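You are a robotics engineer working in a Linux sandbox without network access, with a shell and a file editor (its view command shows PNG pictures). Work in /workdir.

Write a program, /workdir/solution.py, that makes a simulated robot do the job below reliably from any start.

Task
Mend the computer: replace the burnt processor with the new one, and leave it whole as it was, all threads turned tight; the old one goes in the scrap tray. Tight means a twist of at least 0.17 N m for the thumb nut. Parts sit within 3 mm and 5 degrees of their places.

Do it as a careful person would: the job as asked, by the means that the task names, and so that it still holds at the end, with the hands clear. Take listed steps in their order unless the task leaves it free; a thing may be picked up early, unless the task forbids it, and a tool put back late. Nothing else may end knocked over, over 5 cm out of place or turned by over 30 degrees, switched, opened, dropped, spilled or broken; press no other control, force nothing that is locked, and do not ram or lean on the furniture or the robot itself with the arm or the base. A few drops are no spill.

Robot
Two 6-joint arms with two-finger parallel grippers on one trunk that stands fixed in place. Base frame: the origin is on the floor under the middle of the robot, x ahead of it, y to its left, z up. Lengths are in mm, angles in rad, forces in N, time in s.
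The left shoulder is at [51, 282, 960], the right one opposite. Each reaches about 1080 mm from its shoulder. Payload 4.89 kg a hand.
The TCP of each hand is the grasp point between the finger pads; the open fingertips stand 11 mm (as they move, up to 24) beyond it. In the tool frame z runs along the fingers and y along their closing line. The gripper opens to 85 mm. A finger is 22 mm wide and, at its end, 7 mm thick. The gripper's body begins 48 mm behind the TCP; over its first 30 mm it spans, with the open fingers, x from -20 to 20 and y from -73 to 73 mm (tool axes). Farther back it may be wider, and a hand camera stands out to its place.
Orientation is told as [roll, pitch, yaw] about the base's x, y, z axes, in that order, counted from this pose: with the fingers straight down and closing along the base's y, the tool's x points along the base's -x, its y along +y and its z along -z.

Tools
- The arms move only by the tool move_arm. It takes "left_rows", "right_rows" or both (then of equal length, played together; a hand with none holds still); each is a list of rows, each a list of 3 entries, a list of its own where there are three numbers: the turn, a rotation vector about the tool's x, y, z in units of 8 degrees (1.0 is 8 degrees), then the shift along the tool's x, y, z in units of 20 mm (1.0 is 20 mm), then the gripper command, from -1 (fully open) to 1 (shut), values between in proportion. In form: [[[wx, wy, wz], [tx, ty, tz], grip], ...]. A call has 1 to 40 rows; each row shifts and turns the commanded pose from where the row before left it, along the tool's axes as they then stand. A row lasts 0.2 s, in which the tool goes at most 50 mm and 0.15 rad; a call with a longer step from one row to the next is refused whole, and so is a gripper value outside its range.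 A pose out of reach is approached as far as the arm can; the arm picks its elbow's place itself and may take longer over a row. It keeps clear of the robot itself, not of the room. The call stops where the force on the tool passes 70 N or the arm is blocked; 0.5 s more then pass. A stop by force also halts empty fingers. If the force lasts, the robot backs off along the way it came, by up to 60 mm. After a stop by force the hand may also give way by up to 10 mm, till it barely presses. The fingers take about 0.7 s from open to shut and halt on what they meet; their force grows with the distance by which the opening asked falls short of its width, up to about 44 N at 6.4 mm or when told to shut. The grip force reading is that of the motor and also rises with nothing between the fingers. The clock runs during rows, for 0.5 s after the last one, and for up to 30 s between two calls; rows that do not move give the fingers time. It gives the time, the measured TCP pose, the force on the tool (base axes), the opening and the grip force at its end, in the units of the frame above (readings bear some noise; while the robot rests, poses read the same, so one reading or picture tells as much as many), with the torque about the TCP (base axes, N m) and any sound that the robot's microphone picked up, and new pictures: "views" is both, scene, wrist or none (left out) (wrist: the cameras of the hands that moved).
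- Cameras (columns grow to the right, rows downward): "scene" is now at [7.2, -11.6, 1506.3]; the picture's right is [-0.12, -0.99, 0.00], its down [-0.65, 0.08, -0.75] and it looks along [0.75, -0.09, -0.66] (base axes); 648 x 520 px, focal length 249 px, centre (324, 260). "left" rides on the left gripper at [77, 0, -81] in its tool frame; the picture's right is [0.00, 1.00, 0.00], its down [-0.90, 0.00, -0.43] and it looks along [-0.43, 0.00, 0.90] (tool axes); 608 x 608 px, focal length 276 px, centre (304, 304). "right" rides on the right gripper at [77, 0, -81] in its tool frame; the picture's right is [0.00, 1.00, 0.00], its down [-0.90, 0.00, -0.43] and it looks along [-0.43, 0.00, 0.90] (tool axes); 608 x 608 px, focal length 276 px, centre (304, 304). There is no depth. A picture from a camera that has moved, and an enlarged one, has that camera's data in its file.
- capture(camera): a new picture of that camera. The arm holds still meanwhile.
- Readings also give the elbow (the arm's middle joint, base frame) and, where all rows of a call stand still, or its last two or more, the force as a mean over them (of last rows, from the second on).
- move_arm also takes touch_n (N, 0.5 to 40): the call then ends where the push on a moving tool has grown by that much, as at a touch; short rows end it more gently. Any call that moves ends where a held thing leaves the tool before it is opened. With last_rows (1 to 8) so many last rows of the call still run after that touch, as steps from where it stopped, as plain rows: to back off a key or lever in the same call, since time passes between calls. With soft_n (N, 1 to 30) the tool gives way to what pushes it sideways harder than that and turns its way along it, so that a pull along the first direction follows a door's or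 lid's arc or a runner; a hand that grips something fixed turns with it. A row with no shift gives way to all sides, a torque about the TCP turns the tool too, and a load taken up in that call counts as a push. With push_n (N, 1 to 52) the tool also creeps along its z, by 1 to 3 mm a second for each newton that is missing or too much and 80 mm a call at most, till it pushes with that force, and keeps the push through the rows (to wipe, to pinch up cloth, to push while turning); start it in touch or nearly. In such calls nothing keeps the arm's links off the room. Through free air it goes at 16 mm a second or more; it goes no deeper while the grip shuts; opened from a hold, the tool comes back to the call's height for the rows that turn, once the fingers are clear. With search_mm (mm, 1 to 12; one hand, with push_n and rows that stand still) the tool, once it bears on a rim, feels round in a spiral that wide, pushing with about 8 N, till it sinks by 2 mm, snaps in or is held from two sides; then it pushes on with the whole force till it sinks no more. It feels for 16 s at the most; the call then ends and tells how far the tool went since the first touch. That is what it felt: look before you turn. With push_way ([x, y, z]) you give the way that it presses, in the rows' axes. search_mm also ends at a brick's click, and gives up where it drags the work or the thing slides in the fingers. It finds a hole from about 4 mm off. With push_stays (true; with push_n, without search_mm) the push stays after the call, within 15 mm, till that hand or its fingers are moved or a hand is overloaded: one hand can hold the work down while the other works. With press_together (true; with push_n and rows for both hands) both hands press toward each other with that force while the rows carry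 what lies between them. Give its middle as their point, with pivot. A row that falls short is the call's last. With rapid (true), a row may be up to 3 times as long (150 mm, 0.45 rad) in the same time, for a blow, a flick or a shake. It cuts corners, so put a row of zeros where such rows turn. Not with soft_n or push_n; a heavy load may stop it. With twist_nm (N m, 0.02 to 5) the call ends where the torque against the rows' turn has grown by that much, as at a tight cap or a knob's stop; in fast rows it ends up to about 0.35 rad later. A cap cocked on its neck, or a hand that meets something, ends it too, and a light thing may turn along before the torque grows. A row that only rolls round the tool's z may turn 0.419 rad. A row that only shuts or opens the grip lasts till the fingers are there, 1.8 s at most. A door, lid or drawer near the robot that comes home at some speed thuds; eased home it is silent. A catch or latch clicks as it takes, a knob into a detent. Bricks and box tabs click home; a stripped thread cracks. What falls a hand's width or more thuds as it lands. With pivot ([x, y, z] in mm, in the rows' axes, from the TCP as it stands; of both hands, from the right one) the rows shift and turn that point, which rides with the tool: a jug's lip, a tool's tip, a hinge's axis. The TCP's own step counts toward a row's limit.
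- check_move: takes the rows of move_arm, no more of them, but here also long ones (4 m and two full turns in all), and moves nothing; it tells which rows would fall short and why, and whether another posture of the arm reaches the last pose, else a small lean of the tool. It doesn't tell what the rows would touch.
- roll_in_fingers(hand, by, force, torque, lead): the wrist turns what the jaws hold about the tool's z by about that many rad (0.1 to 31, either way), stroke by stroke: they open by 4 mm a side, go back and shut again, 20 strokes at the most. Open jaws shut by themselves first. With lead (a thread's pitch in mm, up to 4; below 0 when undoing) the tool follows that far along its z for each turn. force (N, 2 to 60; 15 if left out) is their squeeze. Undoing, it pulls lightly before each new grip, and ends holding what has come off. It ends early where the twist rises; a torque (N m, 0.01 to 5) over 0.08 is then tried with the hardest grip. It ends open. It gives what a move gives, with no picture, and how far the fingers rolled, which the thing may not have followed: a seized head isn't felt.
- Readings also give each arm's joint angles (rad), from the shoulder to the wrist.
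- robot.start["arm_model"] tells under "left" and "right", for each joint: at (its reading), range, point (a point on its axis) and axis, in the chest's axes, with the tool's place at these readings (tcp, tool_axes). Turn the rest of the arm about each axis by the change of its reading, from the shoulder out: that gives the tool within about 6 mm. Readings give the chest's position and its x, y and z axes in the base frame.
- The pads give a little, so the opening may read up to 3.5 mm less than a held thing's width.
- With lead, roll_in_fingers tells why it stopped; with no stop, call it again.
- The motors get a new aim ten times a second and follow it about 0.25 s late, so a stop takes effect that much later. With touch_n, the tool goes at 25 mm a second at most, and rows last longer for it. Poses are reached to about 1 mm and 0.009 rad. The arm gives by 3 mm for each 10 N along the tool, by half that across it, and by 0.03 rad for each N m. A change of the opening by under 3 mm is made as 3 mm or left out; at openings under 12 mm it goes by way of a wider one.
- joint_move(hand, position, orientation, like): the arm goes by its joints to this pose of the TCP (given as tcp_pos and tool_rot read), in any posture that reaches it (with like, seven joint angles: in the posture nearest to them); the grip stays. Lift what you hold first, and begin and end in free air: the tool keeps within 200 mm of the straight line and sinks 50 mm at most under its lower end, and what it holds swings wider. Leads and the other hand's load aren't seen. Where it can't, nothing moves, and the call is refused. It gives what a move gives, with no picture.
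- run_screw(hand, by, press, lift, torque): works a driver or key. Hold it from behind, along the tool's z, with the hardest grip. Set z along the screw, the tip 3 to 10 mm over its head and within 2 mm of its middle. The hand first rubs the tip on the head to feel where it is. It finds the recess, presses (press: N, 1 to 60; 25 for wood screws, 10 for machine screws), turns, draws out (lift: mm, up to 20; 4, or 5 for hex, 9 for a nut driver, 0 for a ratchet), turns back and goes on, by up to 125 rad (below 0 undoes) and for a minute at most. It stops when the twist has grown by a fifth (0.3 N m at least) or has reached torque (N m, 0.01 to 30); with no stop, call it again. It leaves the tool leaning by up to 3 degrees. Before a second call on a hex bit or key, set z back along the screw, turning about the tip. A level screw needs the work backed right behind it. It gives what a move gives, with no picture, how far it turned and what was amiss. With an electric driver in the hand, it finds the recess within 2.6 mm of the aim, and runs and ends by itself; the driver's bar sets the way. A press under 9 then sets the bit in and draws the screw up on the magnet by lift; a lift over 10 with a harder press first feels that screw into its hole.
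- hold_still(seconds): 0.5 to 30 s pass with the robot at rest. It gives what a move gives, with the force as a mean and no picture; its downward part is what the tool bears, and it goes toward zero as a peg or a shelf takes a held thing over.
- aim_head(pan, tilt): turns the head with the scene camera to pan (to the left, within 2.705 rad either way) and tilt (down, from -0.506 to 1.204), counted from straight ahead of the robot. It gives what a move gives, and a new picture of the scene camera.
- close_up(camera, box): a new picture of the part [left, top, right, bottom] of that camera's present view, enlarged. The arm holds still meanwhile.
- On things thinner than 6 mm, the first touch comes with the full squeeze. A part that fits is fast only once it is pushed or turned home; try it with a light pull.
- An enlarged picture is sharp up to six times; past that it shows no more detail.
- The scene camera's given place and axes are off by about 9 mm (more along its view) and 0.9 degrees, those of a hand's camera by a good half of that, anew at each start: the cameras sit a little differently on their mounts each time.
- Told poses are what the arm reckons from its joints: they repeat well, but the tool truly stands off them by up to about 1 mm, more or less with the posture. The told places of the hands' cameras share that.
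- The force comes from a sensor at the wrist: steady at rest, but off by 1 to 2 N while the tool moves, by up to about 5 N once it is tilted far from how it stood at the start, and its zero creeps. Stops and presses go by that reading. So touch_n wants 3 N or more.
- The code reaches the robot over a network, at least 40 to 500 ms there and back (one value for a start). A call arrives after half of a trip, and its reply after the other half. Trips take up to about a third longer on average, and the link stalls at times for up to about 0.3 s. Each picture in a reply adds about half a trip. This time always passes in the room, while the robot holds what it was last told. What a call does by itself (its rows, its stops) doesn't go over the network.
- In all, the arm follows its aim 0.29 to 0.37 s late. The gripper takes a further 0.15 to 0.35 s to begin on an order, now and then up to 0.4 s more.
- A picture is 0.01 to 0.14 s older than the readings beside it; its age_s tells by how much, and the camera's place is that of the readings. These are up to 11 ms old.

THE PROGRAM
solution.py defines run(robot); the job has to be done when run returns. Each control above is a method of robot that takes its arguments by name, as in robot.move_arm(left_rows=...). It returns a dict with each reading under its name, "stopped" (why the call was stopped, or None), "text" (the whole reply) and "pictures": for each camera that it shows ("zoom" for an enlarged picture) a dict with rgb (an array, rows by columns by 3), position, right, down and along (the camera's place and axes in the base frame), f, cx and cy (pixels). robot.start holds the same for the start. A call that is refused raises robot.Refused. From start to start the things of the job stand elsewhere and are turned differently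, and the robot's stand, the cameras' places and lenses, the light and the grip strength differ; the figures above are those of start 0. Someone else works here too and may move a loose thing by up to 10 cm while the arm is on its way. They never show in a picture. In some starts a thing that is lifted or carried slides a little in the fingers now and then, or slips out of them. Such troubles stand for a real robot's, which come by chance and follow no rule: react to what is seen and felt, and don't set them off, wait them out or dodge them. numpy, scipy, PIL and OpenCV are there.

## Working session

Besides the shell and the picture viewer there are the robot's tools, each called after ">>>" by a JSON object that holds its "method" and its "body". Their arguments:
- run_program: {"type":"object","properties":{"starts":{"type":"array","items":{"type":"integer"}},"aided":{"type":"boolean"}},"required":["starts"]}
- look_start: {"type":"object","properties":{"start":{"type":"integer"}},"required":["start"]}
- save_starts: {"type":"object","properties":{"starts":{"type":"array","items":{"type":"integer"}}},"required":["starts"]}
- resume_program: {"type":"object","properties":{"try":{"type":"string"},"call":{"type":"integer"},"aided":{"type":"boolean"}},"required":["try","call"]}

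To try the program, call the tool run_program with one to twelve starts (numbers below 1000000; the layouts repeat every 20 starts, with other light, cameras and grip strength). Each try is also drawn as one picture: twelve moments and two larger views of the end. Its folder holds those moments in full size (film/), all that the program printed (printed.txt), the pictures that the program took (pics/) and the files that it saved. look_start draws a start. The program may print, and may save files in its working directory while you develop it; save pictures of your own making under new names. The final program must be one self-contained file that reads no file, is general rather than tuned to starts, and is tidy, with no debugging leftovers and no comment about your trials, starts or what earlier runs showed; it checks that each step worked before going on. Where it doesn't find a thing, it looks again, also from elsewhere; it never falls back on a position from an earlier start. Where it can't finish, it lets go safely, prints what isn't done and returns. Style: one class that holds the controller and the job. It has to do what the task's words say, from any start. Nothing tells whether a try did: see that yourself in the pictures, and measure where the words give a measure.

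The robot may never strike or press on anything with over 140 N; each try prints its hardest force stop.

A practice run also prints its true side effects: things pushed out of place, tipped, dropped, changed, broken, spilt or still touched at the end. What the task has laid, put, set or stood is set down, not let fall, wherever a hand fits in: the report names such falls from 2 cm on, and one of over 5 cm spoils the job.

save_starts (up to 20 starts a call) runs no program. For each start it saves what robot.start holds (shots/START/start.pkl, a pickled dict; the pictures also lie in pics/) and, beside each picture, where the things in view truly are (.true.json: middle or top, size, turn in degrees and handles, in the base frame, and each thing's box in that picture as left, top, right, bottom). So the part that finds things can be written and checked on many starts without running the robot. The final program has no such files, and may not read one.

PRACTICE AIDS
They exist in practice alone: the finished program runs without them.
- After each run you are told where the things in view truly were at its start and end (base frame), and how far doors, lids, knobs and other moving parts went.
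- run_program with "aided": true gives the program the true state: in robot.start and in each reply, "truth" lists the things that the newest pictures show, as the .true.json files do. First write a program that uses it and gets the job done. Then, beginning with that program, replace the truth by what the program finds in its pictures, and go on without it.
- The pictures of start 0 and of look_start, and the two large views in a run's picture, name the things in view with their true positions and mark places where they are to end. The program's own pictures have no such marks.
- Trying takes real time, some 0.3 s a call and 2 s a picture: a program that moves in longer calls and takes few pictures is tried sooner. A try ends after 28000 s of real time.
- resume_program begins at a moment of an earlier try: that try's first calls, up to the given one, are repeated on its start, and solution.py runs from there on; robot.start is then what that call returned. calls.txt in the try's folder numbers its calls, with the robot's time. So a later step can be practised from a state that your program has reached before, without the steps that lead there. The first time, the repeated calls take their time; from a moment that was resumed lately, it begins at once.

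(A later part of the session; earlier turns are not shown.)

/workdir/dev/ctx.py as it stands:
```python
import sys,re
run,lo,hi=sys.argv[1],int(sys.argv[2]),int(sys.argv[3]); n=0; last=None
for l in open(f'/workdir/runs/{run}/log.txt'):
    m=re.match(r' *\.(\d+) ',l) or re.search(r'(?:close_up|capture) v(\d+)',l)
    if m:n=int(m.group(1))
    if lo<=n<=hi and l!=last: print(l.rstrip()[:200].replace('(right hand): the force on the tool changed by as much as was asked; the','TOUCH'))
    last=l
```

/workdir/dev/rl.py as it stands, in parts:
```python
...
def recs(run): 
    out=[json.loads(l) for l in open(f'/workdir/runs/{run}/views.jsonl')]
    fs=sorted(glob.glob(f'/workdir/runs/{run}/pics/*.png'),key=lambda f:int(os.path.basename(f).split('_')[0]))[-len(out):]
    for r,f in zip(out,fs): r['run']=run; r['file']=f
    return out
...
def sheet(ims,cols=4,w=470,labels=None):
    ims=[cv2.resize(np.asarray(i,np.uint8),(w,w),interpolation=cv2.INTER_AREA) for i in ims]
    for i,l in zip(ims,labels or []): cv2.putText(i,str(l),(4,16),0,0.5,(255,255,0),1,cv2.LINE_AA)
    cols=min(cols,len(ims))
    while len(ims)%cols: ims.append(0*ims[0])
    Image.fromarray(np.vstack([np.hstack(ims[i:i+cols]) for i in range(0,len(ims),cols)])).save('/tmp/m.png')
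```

```bash
cd /workdir; python3 dev/ctx.py 025_start32 262 290 | grep -v has_col; echo ......; python3 dev/ctx.py 025_start32 628 640 | grep -v has_col; python3 - <<'EOF'
exec(open('/workdir/dev/rl.py').read())
sel=[('025_start32',272),('025_start32',637),('025_start20',283),('025_start22',478),('025_start24',191),('025_start26',281),('025_start35',244),('025_start35',196)]
ims=[];lab=[]
for run,n in sel:
    R=recs(run); r=min(R,key=lambda r:abs(r['n']-n)); ims.append(np.array(Image.open(r['file']).convert('RGB'))); lab.append(run[4:]+' %d'%r['n'])
sheet(ims,4,400,lab)
EOF
```

```text
  .262 t510 r n4  p[755.3, -70.4, 866.8] r[-0.003, -0.004, 1.573] F[0.1, 0.4, -0.6] Tz-0.02 o40.0
  ## TEST DROP burnt processor row 11
  .263 t513 r n11  p[901.9, -244.6, 817.2] r[0.0, -0.002, 0.138] F[0.1, -0.2, -0.4] Tz-0.01 o48.8
  .264 t514 r n1  p[902.1, -244.5, 817.5] r[-0.002, -0.004, 0.138] F[-0.2, 0.0, 0.0] Tz-0.02 o48.8
  .265 t516 r n1  p[902.1, -244.5, 817.5] r[-0.002, -0.004, 0.138] F[-0.1, 0.0, 0.2] Tz-0.01 o0.0
  ## The burnt processor has slipped out of the fingers.
  .266 t518 r n1  p[902.1, -244.5, 817.5] r[-0.002, -0.004, 0.138] F[-0.2, 0.0, 0.2] Tz-0.01 o51.5
 < hover False
< into_tray None
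> locate scrap tray
 > inspect scrap tray scrap tray 2
  .267 t519 r n1  p[902.3, -244.6, 836.2] r[-0.002, -0.004, 0.138] F[0.1, 0.6, -0.2] Tz-0.02 o51.5
  .268 t522 r n13  p[915.4, -286.9, 870.6] r[0.0, -0.003, -1.574] F[0.0, 0.3, -0.4] Tz-0.02 o51.5
  < close_up v269
   < refine <tray [100.2 -189.6 0.0 y0.0 l0.0,0.0] 0.87> (v269)tray
  < recognise (<tray [100.2 -189.6 0.0 y0.0 l0.0,0.0] 0.87>)
  < confirm False tray[100.6 -190.0 0.0 y0.1 l0.0,0.0]TRUE[99.6 -190.0 0..22 y0 t0]
  .270 t526 r n13  p[922.1, -264.0, 873.4] r[0.037, -0.195, -0.006] F[0.2, -0.4, 0.6] Tz-0.01 o51.5
  < close_up v271
   < refine <tray [100.0 -190.2 0.0 y-0.0 l0.0,0.0] 0.89> (v271)tray
  < recognise (<tray [100.0 -190.2 0.0 y-0.0 l0.0,0.0] 0.89>)
  < refine <tray [100.4 -189.9 0.0 y0.2 l0.0,0.0] 0.87> (v269,v271)tray
  < refine <tray [100.4 -189.9 0.0 y0.2 l0.0,0.0] 0.87> (v271,v269)tray
  < confirm True tray[100.4 -189.9 0.0 y0.2 l0.0,0.0]TRUE[99.6 -190.0 0..22 y0 t0]
 < inspect True tray[100.4 -189.9 0.0 y0.2 l0.0,0.0]TRUE[99.6 -190.0 0..22 y0 t0]
< locate None
> locate burnt processor
 > inspect burnt processor burnt processor 2
  .272 t530 r n13  p[902.8, -270.5, 902.6] r[-0.001, 0.0, -1.574] F[0.0, 0.2, -0.1] Tz-0.01 o51.5
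  < close_up v273
   < refine <chip [82.9 -158.2 57.3 y-93.2 l0.0,0.0] 0.40> (v273)chip
   < refine <chip [81.8 -157.4 59.5 y-89.1 l2.5,-13.0] 0.53> (v273)chip
   < refine <chip [111.3 -161.1 16.0 y-85.2 l0.0,0.0] 0.35> (v273)chip
   < refine <chip [112.0 -160.4 16.0 y-89.3 l0.0,0.0] 0.38> (v273)chip
   < refine <chip [112.8 -162.1 16.0 y-94.0 l0.0,0.0] 0.42> (v273)chip
   < refine <chip [75.0 -161.0 4.0 y-90.0 l0.0,0.0] 0.37> (v273)chip
   < refine <chip_over [113.0 -160.4 8.0 y-90.2 l0.0,0.0] 0.57> (v273)chip_over
   < refine <chip_over [113.4 -159.9 8.0 y-92.1 l0.0,0.0] 0.62> (v273)chip_over
   < refine <chip_over [114.2 -163.9 0.0 y-89.9 l0.0,0.0] 0.67> (v273)chip_over
   < refine <chip_over [85.0 -160.0 16.0 y-90.3 l0.0,0.0] 0.52> (v273)chip_over
   < refine <chip [110.4 -158.6 24.2 y-89.8 l0.0,0.0] 0.51> (v273)chip
   < refine <chip [110.6 -158.6 24.2 y-90.0 l0.0,0.0] 0.51> (v273)chip
   < refine <chip [84.1 -156.8 69.2 y-89.9 l0.0,0.0] 0.41> (v273)chip
   < refine <chip_over [113.7 -163.5 4.0 y-90.6 l0.0,0.0] 0.66> (v273)chip_over
   < refine <chip_over [82.2 -157.8 50.9 y-90.3 l0.0,0.0] 0.65> (v273)chip_over
   < refine <chip_over [113.7 -163.5 4.0 y-90.7 l0.0,0.0] 0.66> (v273)chip_over
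   < refine <chip_over [82.1 -156.9 50.9 y-90.0 l0.0,0.0] 0.58> (v273)chip_over
   < refine <chip [106.0 -180.6 89.8 y-84.4 l-39.9,-42.2] 0.59> (v273)chip
   < refine <chip [110.7 -158.3 33.2 y-90.0 l-6.7,-35.3] 0.53> (v273)chip
   < refine <chip [109.0 -158.0 35.5 y-90.7 l-4.7,8.7] 0.48> (v273)chip
   < refine <chip [110.2 -157.7 38.6 y-90.0 l0.0,0.0] 0.42> (v273)chip
   < refine <chip_over [99.7 -148.4 77.8 y-86.4 l35.8,-8.1] 0.53> (v273)chip_over
   < refine <chip_over [83.9 -156.0 69.4 y-89.0 l-2.8,-26.5] 0.59> (v273)chip_over
   < refine <chip_over [112.8 -153.3 13.2 y-86.2 l34.2,-14.9] 0.62> (v273)chip_over
   < refine <chip_over [81.1 -159.5 62.5 y-90.7 l-5.2,24.7] 0.66> (v273)chip_over
  < recognise (<chip_over [114.2 -163.9 0.0 y-89.9 l0.0,0.0] 0.67>,<chip_over [113.7 -163.5 4.0 y-90.6 l0.0,0.0] 0.66>,<chip_over [81.1 -159.5 62.5 y-90.7 l-5.2,24.7] 0.66>)
  < confirm False chip[87.5 -174.0 48.0 y-82.2 l-0.0,-0.0]TRUE[44.6 -115.0 0..23 y-63 t27]
  .274 t538 r n13  p[936.3, -238.4, 858.0] r[0.038, -0.196, -0.007] F[0.4, -0.3, -0.1] Tz-0.01 o51.5
  < close_up v275
   < refine <chip_over [114.5 -164.1 0.0 y-90.3 l0.0,0.0] 0.54> (v275)chip_over
   < refine <chip_over [112.7 -166.6 4.0 y-90.5 l0.0,0.0] 0.64> (v275)chip_over
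   < refine <chip_over [112.7 -166.6 4.0 y-90.2 l0.0,0.0] 0.64> (v275)chip_over
   < refine <chip [112.6 -163.8 8.0 y-89.5 l0.0,0.0] 0.46> (v275)chip
   < refine <chip [80.7 -165.7 16.0 y-90.3 l0.0,0.0] 0.39> (v275)chip
   < refine <chip [122.2 -126.0 16.0 y-88.8 l0.0,0.0] 0.45> (v275)chip
   < refine <chip [80.6 -165.9 16.0 y-89.0 l0.0,0.0] 0.38> (v275)chip
   < refine <chip_over [79.4 -159.9 16.0 y-90.0 l0.0,0.0] 0.58> (v275)chip_over
   < refine <chip_over [80.0 -161.7 16.0 y-93.7 l0.0,0.0] 0.65> (v275)chip_over
   < refine <chip_over [105.3 -162.6 16.0 y-89.4 l0.0,0.0] 0.57> (v275)chip_over
   < refine <chip [98.6 -125.8 51.9 y-88.9 l1.5,6.7] 0.59> (v275)chip
   < refine <chip [142.2 -113.0 -13.3 y-90.2 l0.0,0.0] 0.48> (v275)chip
   < refine <chip [209.3 -98.4 -110.8 y-90.4 l0.0,0.0] 0.49> (v275)chip
   < refine <chip [96.3 -202.1 36.4 y-90.6 l0.0,0.0] 0.49> (v275)chip
   < refine <chip_over [94.8 -169.2 53.3 y-90.1 l0.0,0.0] 0.59> (v275)chip_over
   < refine <chip_over [79.4 -168.6 16.0 y-90.5 l0.0,0.0] 0.59> (v275)chip_over
   < refine <chip_over [79.4 -162.4 16.0 y-90.6 l0.0,0.0] 0.65> (v275)chip_over
   < refine <chip [166.3 -205.3 -30.8 y-92.6 l-1.2,32.9] 0.82> (v275)chip
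   < refine <chip [261.2 -190.1 -173.1 y-89.8 l0.0,0.0] 0.40> (v275)chip
   < refine <chip [206.4 -157.6 -92.3 y-117.6 l0.0,0.0] 0.25> (v275)chip
   < refine <chip [250.8 -158.2 -161.2 y-84.0 l6.6,13.8] 0.50> (v275)chip
   < refine <chip_over [276.1 -204.3 -198.5 y-90.3 l0.0,0.0] 0.51> (v275)chip_over
   < refine <chip_over [261.3 -191.0 -177.2 y-87.3 l0.0,0.0] 0.51> (v275)chip_over
   < refine <chip_over [259.0 -200.9 -174.2 y-89.3 l0.0,0.0] 0.49> (v275)chip_over
   < refine <chip_over [238.0 -185.8 -142.1 y-73.8 l16.7,13.5] 0.60> (v275)chip_over
  < recognise (<chip_over [112.7 -166.6 4.0 y-90.5 l0.0,0.0] 0.64>,<chip_over [80.0 -161.7 16.0 y-93.7 l0.0,0.0] 0.65>,<chip_over [79.4 -162.4 16.0 y-90.6 l0.0,0.0] 0.65>)
  < refine <chip_over [114.7 -164.0 0.0 y-90.2 l0.0,0.0] 0.53> (v273,v275)chip_over
  < refine <chip_over [114.2 -163.8 1.9 y-90.3 l0.0,0.0] 0.51> (v273,v275)chip_over
  < refine <chip_over [81.0 -159.1 66.1 y-90.7 l-3.3,28.2] 0.28> (v273,v275)chip_over
  < refine <chip_over [113.4 -166.7 4.0 y-90.7 l0.0,0.0] 0.53> (v275,v273)chip_over
  < refine <chip_over [79.2 -160.7 16.0 y-95.4 l0.0,0.0] 0.55> (v275,v273)chip_over
  < refine <chip_over [79.2 -162.5 16.0 y-90.4 l0.0,0.0] 0.57> (v275,v273)chip_over
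  < confirm False chip[87.5 -174.0 48.0 y-82.2 l-0.0,-0.0]TRUE[44.6 -115.0 0..23 y-63 t27]
  .276 t546 r n13  p[929.1, -207.7, 855.0] r[-0.004, 0.002, 1.567] F[0.1, -0.1, 0.4] Tz-0.01 o51.5
  < close_up v277
   < refine <chip_over [125.6 -156.3 0.0 y-89.7 l0.0,0.0] 0.52> (v277)chip_over
   < refine <chip_over [125.6 -153.6 0.0 y-90.0 l0.0,0.0] 0.50> (v277)chip_over
   < refine <chip_over [125.6 -156.3 0.0 y-89.8 l0.0,0.0] 0.53> (v277)chip_over
   < refine <chip_over [114.6 -165.1 4.0 y-90.0 l0.0,0.0] 0.39> (v277)chip_over
   < refine <chip [76.7 -158.8 16.0 y-90.2 l0.0,0.0] 0.50> (v277)chip
   < refine <chip [76.7 -158.8 16.0 y-90.0 l0.0,0.0] 0.49> (v277)chip
   < refine <chip [125.1 -155.4 8.0 y-90.1 l0.0,0.0] 0.48> (v277)chip
   < refine <chip [126.4 -152.2 0.0 y-90.3 l0.0,0.0] 0.47> (v277)chip
   < refine <chip_over [114.5 -164.9 4.0 y-89.1 l0.0,0.0] 0.38> (v277)chip_over
   < refine <chip_over [116.8 -163.8 24.2 y-90.3 l0.0,0.0] 0.41> (v277)chip_over
   < refine <chip_over [74.2 -167.0 4.0 y-90.0 l0.0,0.0] 0.38> (v277)chip_over
   < refine <chip_over [74.2 -155.3 4.0 y-90.0 l0.0,0.0] 0.49> (v277)chip_over
   < refine <chip [110.1 -189.9 90.7 y-90.1 l0.0,0.0] 0.42> (v277)chip
   < refine <chip [110.1 -189.9 90.6 y-90.1 l0.0,0.0] 0.42> (v277)chip
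   < refine <chip [116.7 -176.5 58.4 y-89.8 l0.0,0.0] 0.40> (v277)chip
   < refine <chip [93.3 -179.7 66.2 y-90.0 l0.0,0.0] 0.49> (v277)chip
   < refine <chip_over [110.1 -189.8 86.2 y-90.0 l0.0,0.0] 0.52> (v277)chip_over
   < refine <chip_over [110.2 -189.8 86.2 y-90.1 l0.0,0.0] 0.52> (v277)chip_over
   < refine <chip_over [88.9 -183.3 48.8 y-90.1 l0.0,0.0] 0.43> (v277)chip_over
   < refine <chip_over [117.8 -168.7 36.1 y-89.8 l0.0,0.0] 0.54> (v277)chip_over
   < refine <chip [114.5 -99.7 -32.7 y-90.7 l64.0,5.6] 0.47> (v277)chip
   < refine <chip [120.3 -185.9 81.1 y-90.4 l0.0,0.0] 0.53> (v277)chip
   < refine <chip [98.0 -88.7 -58.6 y-89.9 l22.6,0.2] 0.35> (v277)chip
   < refine <chip [105.0 -99.5 -33.0 y-90.0 l63.9,0.6] 0.37> (v277)chip
   < refine <chip_over [107.3 -82.2 -72.6 y-89.8 l0.0,0.0] 0.46> (v277)chip_over
   < refine <chip_over [94.7 -86.2 -63.3 y-89.8 l0.0,0.0] 0.44> (v277)chip_over
   < refine <chip_over [105.4 -143.6 82.8 y-90.3 l30.0,-2.5] 0.50> (v277)chip_over
   < refine <chip_over [110.9 -80.7 -76.0 y-72.7 l11.3,35.0] 0.44> (v277)chip_over
  < recognise ()
  < refine <chip_over [114.5 -164.0 0.0 y-90.0 l0.0,0.0] 0.26> (v273,v277)chip_over
  < refine <chip_over [114.5 -163.9 0.0 y-90.0 l0.0,0.0] 0.26> (v273,v277)chip_over
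  < refine <chip_over [79.5 -161.6 17.8 y-94.2 l0.0,0.0] 0.40> (v275,v277)chip_over
  < refine <chip_over [78.9 -162.7 18.3 y-90.5 l0.0,0.0] 0.49> (v275,v277)chip_over
  < refine <chip_over [114.1 -166.6 1.7 y-89.9 l0.0,0.0] 0.20> (v275,v277)chip_over
  < refine <chip_over [81.1 -158.7 66.6 y-89.9 l0.0,0.0] 0.21> (v273,v277)chip_over
  < confirm False chip[87.5 -174.0 48.0 y-82.2 l-0.0,-0.0]TRUE[44.6 -115.0 0..23 y-63 t27]
  .278 t558 r n29  p[910.7, -252.8, 854.9] r[-0.002, 0.0, -2.36] F[-0.3, 0.3, 0.0] Tz0.0 o51.5
  < close_up v279
   < refine <chip_over [115.0 -163.8 0.0 y-89.7 l0.0,0.0] 0.70> (v279)chip_over
   < refine <chip_over [115.2 -163.8 0.0 y-90.1 l0.0,0.0] 0.70> (v279)chip_over
   < refine <chip_over [115.1 -161.2 4.0 y-84.1 l0.0,0.0] 0.55> (v279)chip_over
   < refine <chip [116.1 -159.0 16.0 y-89.9 l0.0,0.0] 0.46> (v279)chip
   < refine <chip [117.8 -158.8 23.2 y-89.0 l-3.8,-16.4] 0.58> (v279)chip
   < refine <chip [79.6 -158.8 24.2 y-88.8 l0.0,0.0] 0.48> (v279)chip
   < refine <chip [120.5 -158.4 24.2 y-90.7 l0.0,0.0] 0.60> (v279)chip
   < refine <chip_over [120.4 -159.0 16.0 y-90.0 l0.0,0.0] 0.71> (v279)chip_over
   < refine <chip_over [120.0 -159.0 16.0 y-89.9 l0.0,0.0] 0.73> (v279)chip_over
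   < refine <chip_over [115.0 -163.7 0.0 y-89.7 l0.0,0.0] 0.70> (v279)chip_over
   < refine <chip_over [77.3 -160.1 12.9 y-90.0 l0.0,0.0] 0.53> (v279)chip_over
   < refine <chip [120.5 -158.4 24.2 y-90.4 l0.0,0.0] 0.60> (v279)chip
   < refine <chip [120.6 -158.4 24.2 y-90.3 l0.0,0.0] 0.60> (v279)chip
   < refine <chip [123.8 -154.8 87.9 y-89.2 l-20.4,10.9] 0.54> (v279)chip
   < refine <chip [123.9 -166.0 90.3 y-90.2 l0.0,0.0] 0.47> (v279)chip
   < refine <chip_over [98.8 -156.8 55.3 y-89.7 l0.0,0.0] 0.57> (v279)chip_over
   < refine <chip_over [120.9 -155.4 79.2 y-90.0 l0.0,0.0] 0.64> (v279)chip_over
   < refine <chip_over [123.7 -154.7 85.7 y-91.8 l6.4,-0.8] 0.68> (v279)chip_over
   < refine <chip_over [124.5 -164.3 88.3 y-92.4 l0.0,0.0] 0.57> (v279)chip_over
   < refine <chip [129.1 -170.3 80.5 y-89.9 l0.0,0.0] 0.41> (v279)chip
   < refine <chip [128.3 -179.0 71.6 y-102.5 l11.6,-38.5] 0.44> (v279)chip
   < refine <chip [132.0 -155.8 89.5 y-89.8 l-0.3,-45.5] 0.55> (v279)chip
   < refine <chip [138.2 -157.3 87.2 y-67.7 l-9.4,-42.3] 0.38> (v279)chip
   < refine <chip_over [130.0 -174.9 67.5 y-79.6 l-13.7,-34.5] 0.62> (v279)chip_over
   < refine <chip_over [130.6 -176.7 71.7 y-102.8 l13.1,-38.0] 0.58> (v279)chip_over
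   < refine <chip_over [135.6 -155.1 97.4 y-89.0 l-1.5,-47.0] 0.79> (v279)chip_over
   < refine <chip_over [123.7 -150.7 86.1 y-93.1 l26.3,9.2] 0.59> (v279)chip_over
  < recognise (..5)
  < refine <chip_over [115.0 -163.9 0.0 y-90.1 l0.0,0.0] 0.69> (v273,v279)chip_over
  < refine <chip_over [114.9 -163.9 0.0 y-90.1 l0.0,0.0] 0.70> (v273,v279)chip_over
  < refine <chip_over [79.4 -160.3 16.0 y-93.8 l0.0,0.0] 0.51> (v275,v279)chip_over
  < refine <chip_over [79.0 -162.6 17.7 y-90.5 l0.0,0.0] 0.61> (v275,v279)chip_over
  < refine <chip_over [115.0 -166.4 0.0 y-89.7 l0.0,0.0] 0.46> (v275,v279)chip_over
  < refine <chip_over [80.3 -156.4 72.6 y-89.6 l0.0,0.0] 0.18> (v273,v279)chip_over
  < refine <chip_over [115.2 -163.8 0.0 y-89.6 l0.0,0.0] 0.32> (v279,v277)chip_over
  < refine <chip [120.5 -158.8 21.1 y-90.1 l0.0,0.0] 0.28> (v279,v277)chip
  < refine <chip_over [120.4 -159.3 14.1 y-89.9 l0.0,0.0] 0.50> (v279,v277)chip_over
  < refine <chip_over [120.6 -155.5 76.6 y-90.1 l0.0,0.0] 0.34> (v279,v277)chip_over
  < refine <chip_over [136.9 -152.6 105.2 y-90.5 l0.2,-50.2] 0.12> (v279,v277)chip_over
  < confirm True chip_over[114.9 -163.9 0.0 y-90.1 l0.0,0.0]TRUE[44.6 -115.0 0..23 y-63 t27]
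 < inspect True chip_over[114.9 -163.9 0.0 y-90.1 l0.0,0.0]TRUE[44.6 -115.0 0..23 y-63 t27]
< locate None
## Done: scrap the burnt processor
> read_socket
 > inspect socket <socket [-59.9 0.3 0.0 y0.0 l0.0,0.0] 0.00> 2
  .280 t566 r n8  p[755.5, -96.4, 876.9] r[0.003, -0.004, -1.572] F[0.7, 0.0, 0.4] Tz0.0 o51.5
  < close_up v281
   < refine <socket [-59.8 0.5 0.0 y0.1 l0.0,0.0] 0.97> (v281)socket
  < recognise (<socket [-59.8 0.5 0.0 y0.1 l0.0,0.0] 0.97>)
  < confirm False socketNone
  .282 t572 r n23  p[755.4, -42.2, 877.5] r[0.0, 0.0, 1.567] F[0.1, -0.3, 0.1] Tz-0.01 o51.5
  < close_up v283
   < refine <socket [-59.6 -0.1 0.0 y-0.0 l0.0,0.0] 0.97> (v283)socket
  < recognise (<socket [-59.6 -0.1 0.0 y-0.0 l0.0,0.0] 0.97>)
  < refine <socket [-59.7 0.2 0.0 y0.0 l0.0,0.0] 0.97> (v281,v283)socket
  < refine <socket [-59.7 0.2 0.0 y0.0 l0.0,0.0] 0.97> (v283,v281)socket
  < confirm True socket[-59.7 0.2 0.0 y0.0 l0.0,0.0]
 < inspect True socket[-59.7 0.2 0.0 y0.0 l0.0,0.0]
 < turned_to_mark [-59.7 0.2 0.0 y0.0 l0.0,0.0]
< read_socket None [-59.7 0.2 0.0 y0.0 l0.0,0.0]
## Done: read the mark of the socket
> locate new processor
 > inspect new processor new processor 2
  .284 t577 r n17  p[540.2, -429.2, 1029.9] r[0.003, 0.001, 0.003] F[0.2, 0.7, -0.1] Tz-0.01 o51.5
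  .285 t582 l n19  p[886.2, 80.5, 861.7] r[0.192, -0.066, -1.581] F[-0.4, -0.4, 0.1] Tz0.03 o85.2
  < close_up v286
   < refine <chip [90.9 169.9 8.0 y0.1 l0.0,0.0] 0.90> (v286)chip
   < turned_to_mark [90.9 169.9 8.0 y0.1 l0.0,0.0]
  < recognise (<chip [90.9 169.9 8.0 y0.1 l0.0,0.0] 0.90>)
  < confirm False chip[90.4 170.3 8.0 y-0.0 l0.0,0.0]TRUE[89.6 170.0 8..14 y0 t0]
  .287 t588 l n23  p[887.1, 133.4, 859.4] r[-0.187, 0.066, 1.567] F[-0.3, -0.3, -0.4] Tz0.01 o85.2
  < close_up v288
   < refine <chip [90.3 170.3 8.0 y0.0 l0.0,0.0] 0.97> (v288)chip
   < turned_to_mark [90.3 170.3 8.0 y0.0 l0.0,0.0]
  < recognise (<chip [90.3 170.3 8.0 y0.0 l0.0,0.0] 0.97>)
  < refine <chip [90.7 170.0 8.0 y0.0 l0.0,0.0] 0.94> (v286,v288)chip
  < refine <chip [90.7 170.0 8.0 y0.0 l0.0,0.0] 0.94> (v288,v286)chip
< truncated lines 210-229 >
...1.3, 854.5] r[-0.002, -0.002, -1.569] F[-0.5, 0.3, 0.7] Tz0.02 o36.0
  < close_up v630
   < refine <chip_over [115.3 -163.4 4.0 y-95.0 l0.0,0.0] 0.53> (v630)chip_over
   < refine <chip_over [114.3 -161.2 4.0 y-90.0 l0.0,0.0] 0.48> (v630)chip_over
   < refine <chip_over [114.5 -160.7 8.0 y-90.0 l0.0,0.0] 0.55> (v630)chip_over
   < refine <chip_over [125.4 -165.2 0.0 y-90.0 l0.0,0.0] 0.55> (v630)chip_over
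   < refine <chip [114.2 -160.9 12.1 y-89.7 l-13.1,-15.3] 0.51> (v630)chip
   < refine <chip [112.6 -158.0 24.2 y-87.0 l0.0,0.0] 0.36> (v630)chip
   < refine <chip [76.5 -160.1 16.0 y-89.7 l0.0,0.0] 0.43> (v630)chip
   < refine <chip [113.9 -158.5 16.0 y-90.3 l0.0,0.0] 0.42> (v630)chip
   < refine <chip_over [114.6 -160.7 8.0 y-89.9 l0.0,0.0] 0.55> (v630)chip_over
   < refine <chip_over [114.9 -164.5 0.0 y-93.5 l0.0,0.0] 0.53> (v630)chip_over
   < refine <chip_over [87.1 -160.8 8.0 y-89.7 l0.0,0.0] 0.49> (v630)chip_over
   < refine <chip_over [114.6 -160.7 8.0 y-89.9 l0.0,0.0] 0.55> (v630)chip_over
   < refine <chip [92.0 -152.4 63.9 y-88.1 l-6.0,-5.0] 0.48> (v630)chip
   < refine <chip [115.8 -157.4 24.2 y-90.4 l0.0,0.0] 0.40> (v630)chip
   < refine <chip [112.2 -160.0 16.0 y-90.3 l0.0,0.0] 0.28> (v630)chip
   < refine <chip [112.9 -157.9 20.2 y-90.2 l0.0,0.0] 0.43> (v630)chip
   < refine <chip_over [104.4 -150.2 95.8 y-90.1 l0.0,0.0] 0.78> (v630)chip_over
   < refine <chip_over [104.4 -150.3 95.8 y-89.9 l0.0,0.0] 0.78> (v630)chip_over
   < refine <chip_over [88.4 -155.3 47.5 y-89.5 l0.0,0.0] 0.61> (v630)chip_over
   < refine <chip_over [104.4 -147.7 95.6 y-90.1 l0.0,0.0] 0.70> (v630)chip_over
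   < refine <chip [117.4 -153.5 63.7 y-91.5 l-21.4,-35.6] 0.56> (v630)chip
   < refine <chip [117.6 -151.8 67.0 y-89.8 l0.0,0.0] 0.48> (v630)chip
   < refine <chip [119.2 -151.1 74.8 y-89.3 l-11.5,-29.9] 0.62> (v630)chip
   < refine <chip [114.3 -210.1 8.0 y-89.5 l0.0,0.0] 0.52> (v630)chip
   < refine <chip_over [105.0 -142.3 77.3 y-95.8 l36.3,10.0] 0.65> (v630)chip_over
   < refine <chip_over [116.3 -149.3 48.0 y-87.8 l24.5,-5.9] 0.50> (v630)chip_over
   < refine <chip_over [85.2 -159.9 0.0 y-89.9 l0.0,0.0] 0.49> (v630)chip_over
   < refine <chip_over [88.4 -155.3 47.6 y-89.6 l0.0,0.0] 0.61> (v630)chip_over
  < recognise (<chip_over [104.4 -150.2 95.8 y-90.1 l0.0,0.0] 0.78>,<chip [119.2 -151.1 74.8 y-89.3 l-11.5,-29.9] 0.62>,<chip_over [88.4 -155.3 47.6 y-89.6 l0.0,0.0] 0.61>)
  < confirm False chip_over[114.9 -163.9 0.0 y-90.1 l0.0,0.0]TRUE[45.6 -116.0 0..23 y-66 t25]
  .631 t1252 r n8  p[918.2, -244.6, 950.8] r[0.171, -0.103, -0.794] F[0.3, -0.2, -0.2] Tz-0.01 o36.0
  < close_up v632
   < refine <chip_over [95.6 -158.1 83.8 y-90.2 l0.0,0.0] 0.70> (v632)chip_over
   < refine <chip_over [92.6 -154.7 98.3 y-90.5 l0.0,0.0] 0.64> (v632)chip_over
   < refine <chip [111.4 -162.2 16.0 y-92.2 l0.0,0.0] 0.66> (v632)chip
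   < refine <chip [111.3 -162.5 16.0 y-90.7 l0.0,0.0] 0.65> (v632)chip
   < refine <chip [126.5 -120.8 16.0 y-90.1 l0.0,0.0] 0.40> (v632)chip
   < refine <chip [111.4 -161.7 16.0 y-86.4 l0.0,0.0] 0.58> (v632)chip
   < refine <chip_over [112.3 -162.9 8.0 y-90.8 l0.0,0.0] 0.72> (v632)chip_over
   < refine <chip_over [114.7 -163.6 0.0 y-90.4 l0.0,0.0] 0.72> (v632)chip_over
   < refine <chip_over [112.0 -159.4 8.0 y-90.0 l0.0,0.0] 0.66> (v632)chip_over
   < refine <chip_over [78.3 -158.5 24.2 y-90.3 l0.0,0.0] 0.68> (v632)chip_over
   < refine <chip [73.6 -160.3 51.1 y-90.5 l-8.7,-15.8] 0.64> (v632)chip
   < refine <chip [71.6 -159.0 72.4 y-89.6 l-12.3,-18.2] 0.62> (v632)chip
   < refine <chip [74.5 -158.5 55.3 y-95.5 l0.0,0.0] 0.56> (v632)chip
   < refine <chip [108.8 -158.7 24.2 y-88.5 l0.0,0.0] 0.65> (v632)chip
   < refine <chip_over [77.2 -164.3 34.2 y-89.9 l0.0,0.0] 0.73> (v632)chip_over
   < refine <chip_over [77.3 -164.5 33.6 y-89.8 l0.0,0.0] 0.74> (v632)chip_over
   < refine <chip_over [73.6 -163.2 47.4 y-89.7 l0.0,0.0] 0.71> (v632)chip_over
   < refine <chip_over [106.2 -158.6 24.2 y-89.8 l0.0,0.0] 0.57> (v632)chip_over
   < refine <chip [78.5 -190.3 -7.7 y-89.7 l0.0,0.0] 0.44> (v632)chip
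   < refine <chip [78.1 -205.4 0.0 y-89.2 l-13.8,-16.3] 0.41> (v632)chip
   < refine <chip [78.7 -167.6 -9.6 y-89.6 l0.0,0.0] 0.56> (v632)chip
   < refine <chip [75.0 -186.8 16.0 y-84.6 l0.0,0.0] 0.36> (v632)chip
   < refine <chip_over [81.2 -195.0 -26.8 y-95.0 l0.0,0.0] 0.41> (v632)chip_over
   < refine <chip_over [79.2 -180.3 -18.6 y-89.4 l0.0,0.0] 0.44> (v632)chip_over
   < refine <chip_over [78.6 -209.3 -19.1 y-100.6 l0.0,0.0] 0.33> (v632)chip_over
   < refine <chip_over [68.8 -194.8 36.6 y-89.8 l0.5,37.7] 0.58> (v632)chip_over
  < recognise (..5)
  < refine <chip_over [102.3 -155.3 88.0 y-90.7 l0.0,0.0] 0.29> (v630,v632)chip_over
  < refine <chip_over [86.6 -157.6 39.0 y-89.9 l0.0,0.0] 0.32> (v630,v632)chip_over
  < refine <chip [120.3 -153.5 64.0 y-90.1 l0.0,0.0] 0.05> (v630,v632)chip
  < refine <chip_over [97.6 -158.7 75.4 y-90.1 l0.0,0.0] 0.28> (v632,v630)chip_over
  < refine <chip [111.9 -162.5 14.3 y-92.1 l0.0,0.0] 0.28> (v632,v630)chip
  < refine <chip_over [114.3 -163.3 2.2 y-90.5 l0.0,0.0] 0.57> (v632,v630)chip_over
  < refine <chip [109.2 -158.7 24.2 y-90.0 l0.0,0.0] 0.26> (v632,v630)chip
  < refine <chip_over [79.0 -165.9 19.3 y-89.7 l0.0,0.0] 0.35> (v632,v630)chip_over
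  < confirm False chip_over[114.9 -163.9 0.0 y-90.1 l0.0,0.0]TRUE[45.6 -116.0 0..23 y-66 t25]
  .633 t1259 r n17  p[907.7, -211.0, 861.7] r[-0.201, -0.042, 1.571] F[0.4, -0.2, 0.3] Tz0.01 o36.0
  < close_up v634
   < refine <chip_over [125.7 -159.3 8.0 y-90.0 l0.0,0.0] 0.54> (v634)chip_over
   < refine <chip_over [113.3 -165.0 4.0 y-88.8 l0.0,0.0] 0.55> (v634)chip_over
   < refine <chip_over [113.4 -165.2 4.0 y-89.6 l0.0,0.0] 0.59> (v634)chip_over
   < refine <chip_over [125.7 -159.3 8.0 y-90.0 l0.0,0.0] 0.54> (v634)chip_over
   < refine <chip [75.6 -162.8 0.0 y-89.9 l0.0,0.0] 0.33> (v634)chip
   < refine <chip [85.5 -169.0 16.0 y-90.2 l0.0,0.0] 0.27> (v634)chip
   < refine <chip [74.9 -164.1 4.0 y-94.2 l0.0,0.0] 0.27> (v634)chip
   < refine <chip [112.7 -169.3 16.0 y-91.0 l0.0,0.0] 0.37> (v634)chip
   < refine <chip_over [113.4 -165.0 4.0 y-89.0 l0.0,0.0] 0.55> (v634)chip_over
   < refine <chip_over [85.5 -165.1 0.0 y-87.4 l0.0,0.0] 0.38> (v634)chip_over
   < refine <chip_over [112.5 -167.8 7.4 y-92.4 l-6.3,7.0] 0.60> (v634)chip_over
   < refine <chip_over [114.4 -164.1 0.0 y-88.7 l0.0,0.0] 0.49> (v634)chip_over
   < refine <chip [80.8 -177.8 39.5 y-90.0 l0.0,0.0] 0.40> (v634)chip
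   < refine <chip [83.5 -192.2 75.3 y-90.0 l0.0,0.0] 0.28> (v634)chip
   < refine <chip [79.5 -184.2 50.6 y-91.0 l2.9,-20.6] 0.44> (v634)chip
   < refine <chip [80.2 -178.5 39.1 y-87.5 l0.0,0.0] 0.38> (v634)chip
   < refine <chip_over [80.1 -180.8 38.6 y-89.9 l0.0,0.0] 0.51> (v634)chip_over
   < refine <chip_over [95.8 -153.2 89.6 y-90.0 l0.0,0.0] 0.64> (v634)chip_over
   < refine <chip_over [80.3 -178.7 34.5 y-87.6 l0.0,0.0] 0.58> (v634)chip_over
   < refine <chip_over [99.6 -148.9 80.2 y-90.1 l0.0,0.0] 0.66> (v634)chip_over
   < refine <chip [88.7 -80.3 -65.9 y-90.0 l0.0,0.0] 0.52> (v634)chip
   < refine <chip [74.3 -169.7 16.0 y-84.4 l0.0,0.0] 0.25> (v634)chip
   < refine <chip [75.4 -169.2 16.0 y-89.4 l0.0,0.0] 0.28> (v634)chip
   < refine <chip [80.7 -80.4 -65.6 y-90.0 l0.0,0.0] 0.45> (v634)chip
   < refine <chip_over [87.6 -79.1 -71.8 y-89.2 l0.0,0.0] 0.74> (v634)chip_over
   < refine <chip_over [75.7 -89.2 -51.2 y-53.4 l0.0,0.0] 0.25> (v634)chip_over
   < refine <chip_over [87.5 -79.9 -70.4 y-89.6 l0.0,0.0] 0.77> (v634)chip_over
   < refine <chip_over [94.2 -63.1 -98.9 y-75.6 l14.0,36.4] 0.57> (v634)chip_over
  < recognise (<chip_over [112.5 -167.8 7.4 y-92.4 l-6.3,7.0] 0.60>)
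  < refine <chip_over [113.4 -163.2 4.0 y-90.2 l0.0,0.0] 0.36> (v632,v634)chip_over
  < refine <chip_over [101.1 -152.3 85.9 y-89.2 l-3.3,2.1] 0.53> (v630,v634)chip_over
  < refine <chip_over [78.5 -165.6 22.6 y-90.1 l0.0,0.0] 0.53> (v632,v634)chip_over
  < refine <chip [110.4 -162.2 18.5 y-90.5 l0.0,0.0] 0.36> (v632,v634)chip
  < refine <chip [109.9 -158.7 20.3 y-89.9 l0.0,0.0] 0.27> (v632,v634)chip
  < refine <chip_over [91.4 -155.1 93.7 y-90.1 l0.0,0.0] 0.53> (v632,v634)chip_over
  < refine <chip_over [113.6 -166.1 4.0 y-91.5 l0.0,0.0] 0.50> (v634,v632)chip_over
  < confirm False chip_over[114.9 -163.9 0.0 y-90.1 l0.0,0.0]TRUE[45.6 -116.0 0..23 y-66 t25]
  .635 t1266 r n8  p[908.1, -214.6, 862.7] r[-0.003, 0.0, 2.351] F[-0.1, 0.4, -0.6] Tz0.01 o36.0
  < close_up v636
   < refine <chip_over [115.5 -164.6 4.0 y-89.6 l0.0,0.0] 0.54> (v636)chip_over
   < refine <chip_over [115.5 -164.5 4.0 y-89.2 l0.0,0.0] 0.55> (v636)chip_over
   < refine <chip_over [115.5 -158.9 4.0 y-89.8 l0.0,0.0] 0.58> (v636)chip_over
   < refine <chip_over [120.9 -156.1 4.0 y-91.2 l0.0,0.0] 0.53> (v636)chip_over
   < refine <chip [116.1 -167.3 16.0 y-88.5 l0.0,0.0] 0.41> (v636)chip
   < refine <chip [76.1 -158.8 16.0 y-89.9 l0.0,0.0] 0.49> (v636)chip
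   < refine <chip [116.2 -167.1 16.0 y-88.7 l0.0,0.0] 0.42> (v636)chip
   < refine <chip [113.9 -164.1 4.0 y-89.2 l0.0,0.0] 0.35> (v636)chip
   < refine <chip_over [120.2 -162.6 16.0 y-89.8 l0.0,0.0] 0.62> (v636)chip_over
   < refine <chip_over [78.1 -170.9 16.0 y-90.2 l0.0,0.0] 0.49> (v636)chip_over
   < refine <chip_over [78.1 -160.0 16.0 y-90.0 l0.0,0.0] 0.55> (v636)chip_over
   < refine <chip [111.2 -182.6 91.4 y-90.9 l0.5,-11.6] 0.49> (v636)chip
   < refine <chip [120.4 -182.9 93.9 y-89.5 l-7.5,1.0] 0.48> (v636)chip
   < refine <chip [98.4 -173.2 61.5 y-90.1 l0.0,0.0] 0.59> (v636)chip
   < refine <chip [111.1 -163.7 -7.0 y-89.9 l0.0,0.0] 0.34> (v636)chip
   < refine <chip_over [123.3 -185.2 94.5 y-90.2 l0.0,0.0] 0.56> (v636)chip_over
   < refine <chip_over [116.9 -185.2 94.7 y-90.0 l0.0,0.0] 0.54> (v636)chip_over
   < refine <chip_over [123.2 -185.2 94.8 y-90.1 l0.0,0.0] 0.53> (v636)chip_over
   < refine <chip_over [98.2 -173.1 56.8 y-90.0 l0.0,0.0] 0.60> (v636)chip_over
   < refine <chip [127.8 -174.1 64.3 y-89.8 l0.0,0.0] 0.43> (v636)chip
   < refine <chip [128.2 -174.5 65.4 y-91.2 l0.0,0.0] 0.48> (v636)chip
   < refine <chip [130.2 -180.8 87.8 y-100.7 l20.8,-44.1] 0.44> (v636)chip
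   < refine <chip [82.2 -190.5 28.8 y-89.8 l0.0,0.0] 0.35> (v636)chip
   < refine <chip_over [129.2 -176.4 65.5 y-92.6 l8.3,-30.8] 0.55> (v636)chip_over
   < refine <chip_over [131.5 -181.6 80.3 y-95.8 l13.1,-38.7] 0.60> (v636)chip_over
   < refine <chip_over [138.9 -177.3 73.3 y-93.9 l18.8,-29.6] 0.59> (v636)chip_over
   < refine <chip_over [125.6 -181.2 57.1 y-94.5 l8.6,-37.0] 0.62> (v636)chip_over
  < recognise (<chip_over [120.2 -162.6 16.0 y-89.8 l0.0,0.0] 0.62>,<chip_over [98.2 -173.1 56.8 y-90.0 l0.0,0.0] 0.60>,<chip_over [125.6 -181.2 57.1 y-94.5 l8.6,-37.0] 0.62>)
  < refine <chip_over [112.4 -162.9 8.0 y-90.8 l0.0,0.0] 0.08> (v632,v636)chip_over
  < refine <chip_over [107.3 -146.3 105.7 y-90.9 l3.5,-9.1] 0.71> (v630,v636)chip_over
  < refine <chip_over [77.5 -164.7 31.1 y-89.9 l0.0,0.0] 0.24> (v632,v636)chip_over
  < refine <chip [110.7 -162.1 18.0 y-90.7 l0.0,0.0] 0.17> (v632,v636)chip
  < refine <chip [109.5 -158.6 22.7 y-89.4 l0.0,0.0] 0.15> (v632,v636)chip
  < refine <chip_over [97.8 -158.7 75.1 y-90.4 l0.0,0.0] 0.44> (v632,v636)chip_over
  < refine <chip_over [120.8 -162.6 16.0 y-89.8 l0.0,0.0] 0.53> (v636,v634)chip_over
  < refine <chip_over [103.1 -176.3 66.7 y-89.7 l0.0,0.0] 0.31> (v636,v634)chip_over
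  < refine <chip_over [124.8 -181.3 59.4 y-95.1 l0.0,0.0] 0.11> (v636,v634)chip_over
  < confirm False chip_over[114.9 -163.9 0.0 y-90.1 l0.0,0.0]TRUE[45.6 -116.0 0..23 y-66 t25]
  .637 t1275 r n20  p[914.1, -242.2, 864.4] r[0.089, -0.393, -0.025] F[0.8, 0.0, -0.2] Tz-0.02 o36.0
  < close_up v638
   < refine <chip_over [112.2 -167.0 4.0 y-91.2 l0.0,0.0] 0.69> (v638)chip_over
   < refine <chip_over [112.3 -167.1 4.0 y-91.5 l0.0,0.0] 0.69> (v638)chip_over
   < refine <chip_over [111.8 -159.4 4.0 y-90.1 l0.0,0.0] 0.64> (v638)chip_over
   < refine <chip [89.1 -164.9 0.0 y-89.7 l0.0,0.0] 0.45> (v638)chip
   < refine <chip [89.1 -164.9 0.0 y-90.0 l0.0,0.0] 0.45> (v638)chip
   < refine <chip [88.9 -164.7 0.0 y-89.4 l0.0,0.0] 0.45> (v638)chip
   < refine <chip [105.6 -166.3 16.0 y-90.7 l0.0,0.0] 0.55> (v638)chip
   < refine <chip_over [87.1 -166.3 0.0 y-90.8 l0.0,0.0] 0.64> (v638)chip_over
   < refine <chip_over [89.6 -164.6 -5.6 y-89.4 l0.0,0.0] 0.72> (v638)chip_over
   < refine <chip_over [87.2 -166.2 0.0 y-91.6 l0.0,0.0] 0.65> (v638)chip_over
   < refine <chip_over [101.5 -162.9 18.4 y-88.7 l1.8,6.1] 0.65> (v638)chip_over
   < refine <chip [56.3 -107.2 -12.0 y-65.9 l14.7,8.1] 0.74> (v638)chip
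   < refine <chip [56.6 -106.3 -12.4 y-74.0 l0.0,0.0] 0.58> (v638)chip
   < refine <chip [89.4 -139.4 90.0 y-89.5 l0.0,0.0] 0.42> (v638)chip
   < refine <chip_over [88.6 -151.0 88.3 y-82.7 l0.0,0.0] 0.54> (v638)chip_over
   < refine <chip_over [88.7 -139.5 86.8 y-89.5 l0.0,0.0] 0.62> (v638)chip_over
   < refine <chip_over [88.4 -154.2 88.7 y-83.0 l0.0,0.0] 0.58> (v638)chip_over
   < refine <chip [255.6 -85.8 -105.2 y-84.9 l2.4,22.4] 0.39> (v638)chip
   < refine <chip [356.4 -253.4 -224.6 y-78.1 l9.0,-16.2] 0.41> (v638)chip
   < refine <chip [304.9 -251.0 -166.7 y-90.7 l0.0,0.0] 0.46> (v638)chip
   < refine <chip [279.0 -185.5 -139.1 y-85.0 l0.0,0.0] 0.48> (v638)chip
   < refine <chip_over [300.7 -225.9 -165.9 y-85.9 l0.0,0.0] 0.52> (v638)chip_over
   < refine <chip_over [281.4 -183.0 -145.3 y-91.7 l0.0,0.0] 0.60> (v638)chip_over
   < refine <chip_over [286.8 -196.4 -150.9 y-84.1 l0.0,0.0] 0.55> (v638)chip_over
   < refine <chip_over [286.4 -183.1 -150.7 y-85.5 l0.0,0.0] 0.62> (v638)chip_over
  < recognise (<chip_over [112.2 -167.0 4.0 y-91.2 l0.0,0.0] 0.69>,<chip_over [87.2 -166.2 0.0 y-91.6 l0.0,0.0] 0.65>,<chip [56.3 -107.2 -12.0 y-65.9 l14.7,8.1] 0.74>,<chip_over [88.7 -139.5 86.8 y-89
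  < refine <chip_over [112.6 -163.0 6.8 y-90.5 l0.0,0.0] 0.43> (v632,v638)chip_over
  < refine <chip_over [106.9 -147.7 103.2 y-89.8 l0.0,0.0] 0.52> (v630,v638)chip_over
  < refine <chip_over [77.2 -164.5 33.9 y-89.8 l0.0,0.0] 0.31> (v632,v638)chip_over
  < refine <chip [111.1 -161.6 16.0 y-90.8 l0.0,0.0] 0.28> (v632,v638)chip
  < refine <chip [109.2 -158.5 24.2 y-89.7 l0.0,0.0] 0.16> (v632,v638)chip
  < refine <chip_over [120.8 -162.4 16.0 y-90.1 l0.0,0.0] 0.50> (v636,v638)chip_over
  < refine <chip_over [115.2 -166.8 0.0 y-90.2 l0.0,0.0] 0.66> (v638,v636)chip_over
  < refine <chip_over [87.0 -166.5 0.0 y-91.0 l0.0,0.0] 0.38> (v638,v636)chip_over
  < refine <chip [51.8 -112.6 0.0 y-64.7 l0.0,0.0] 0.39> (v638,v636)chip
  < refine <chip_over [98.8 -135.0 78.3 y-89.9 l0.0,0.0] 0.38> (v638,v636)chip_over
  < confirm True chip_over[115.2 -166.8 0.0 y-90.2 l0.0,0.0]TRUE[45.6 -116.0 0..23 y-66 t25]
 < inspect True chip_over[115.2 -166.8 0.0 y-90.2 l0.0,0.0]TRUE[45.6 -116.0 0..23 y-66 t25]
< locate None
## Done: see that the burnt processor is still in the tray
.639 t1283 r n17  p[540.5, -430.7, 1029.1] r[0.004, -0.004, 0.002] F[0.5, 0.1, -0.1] Tz0.0 o36.0
END t 1282.8 wall 2115.317572116852
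```

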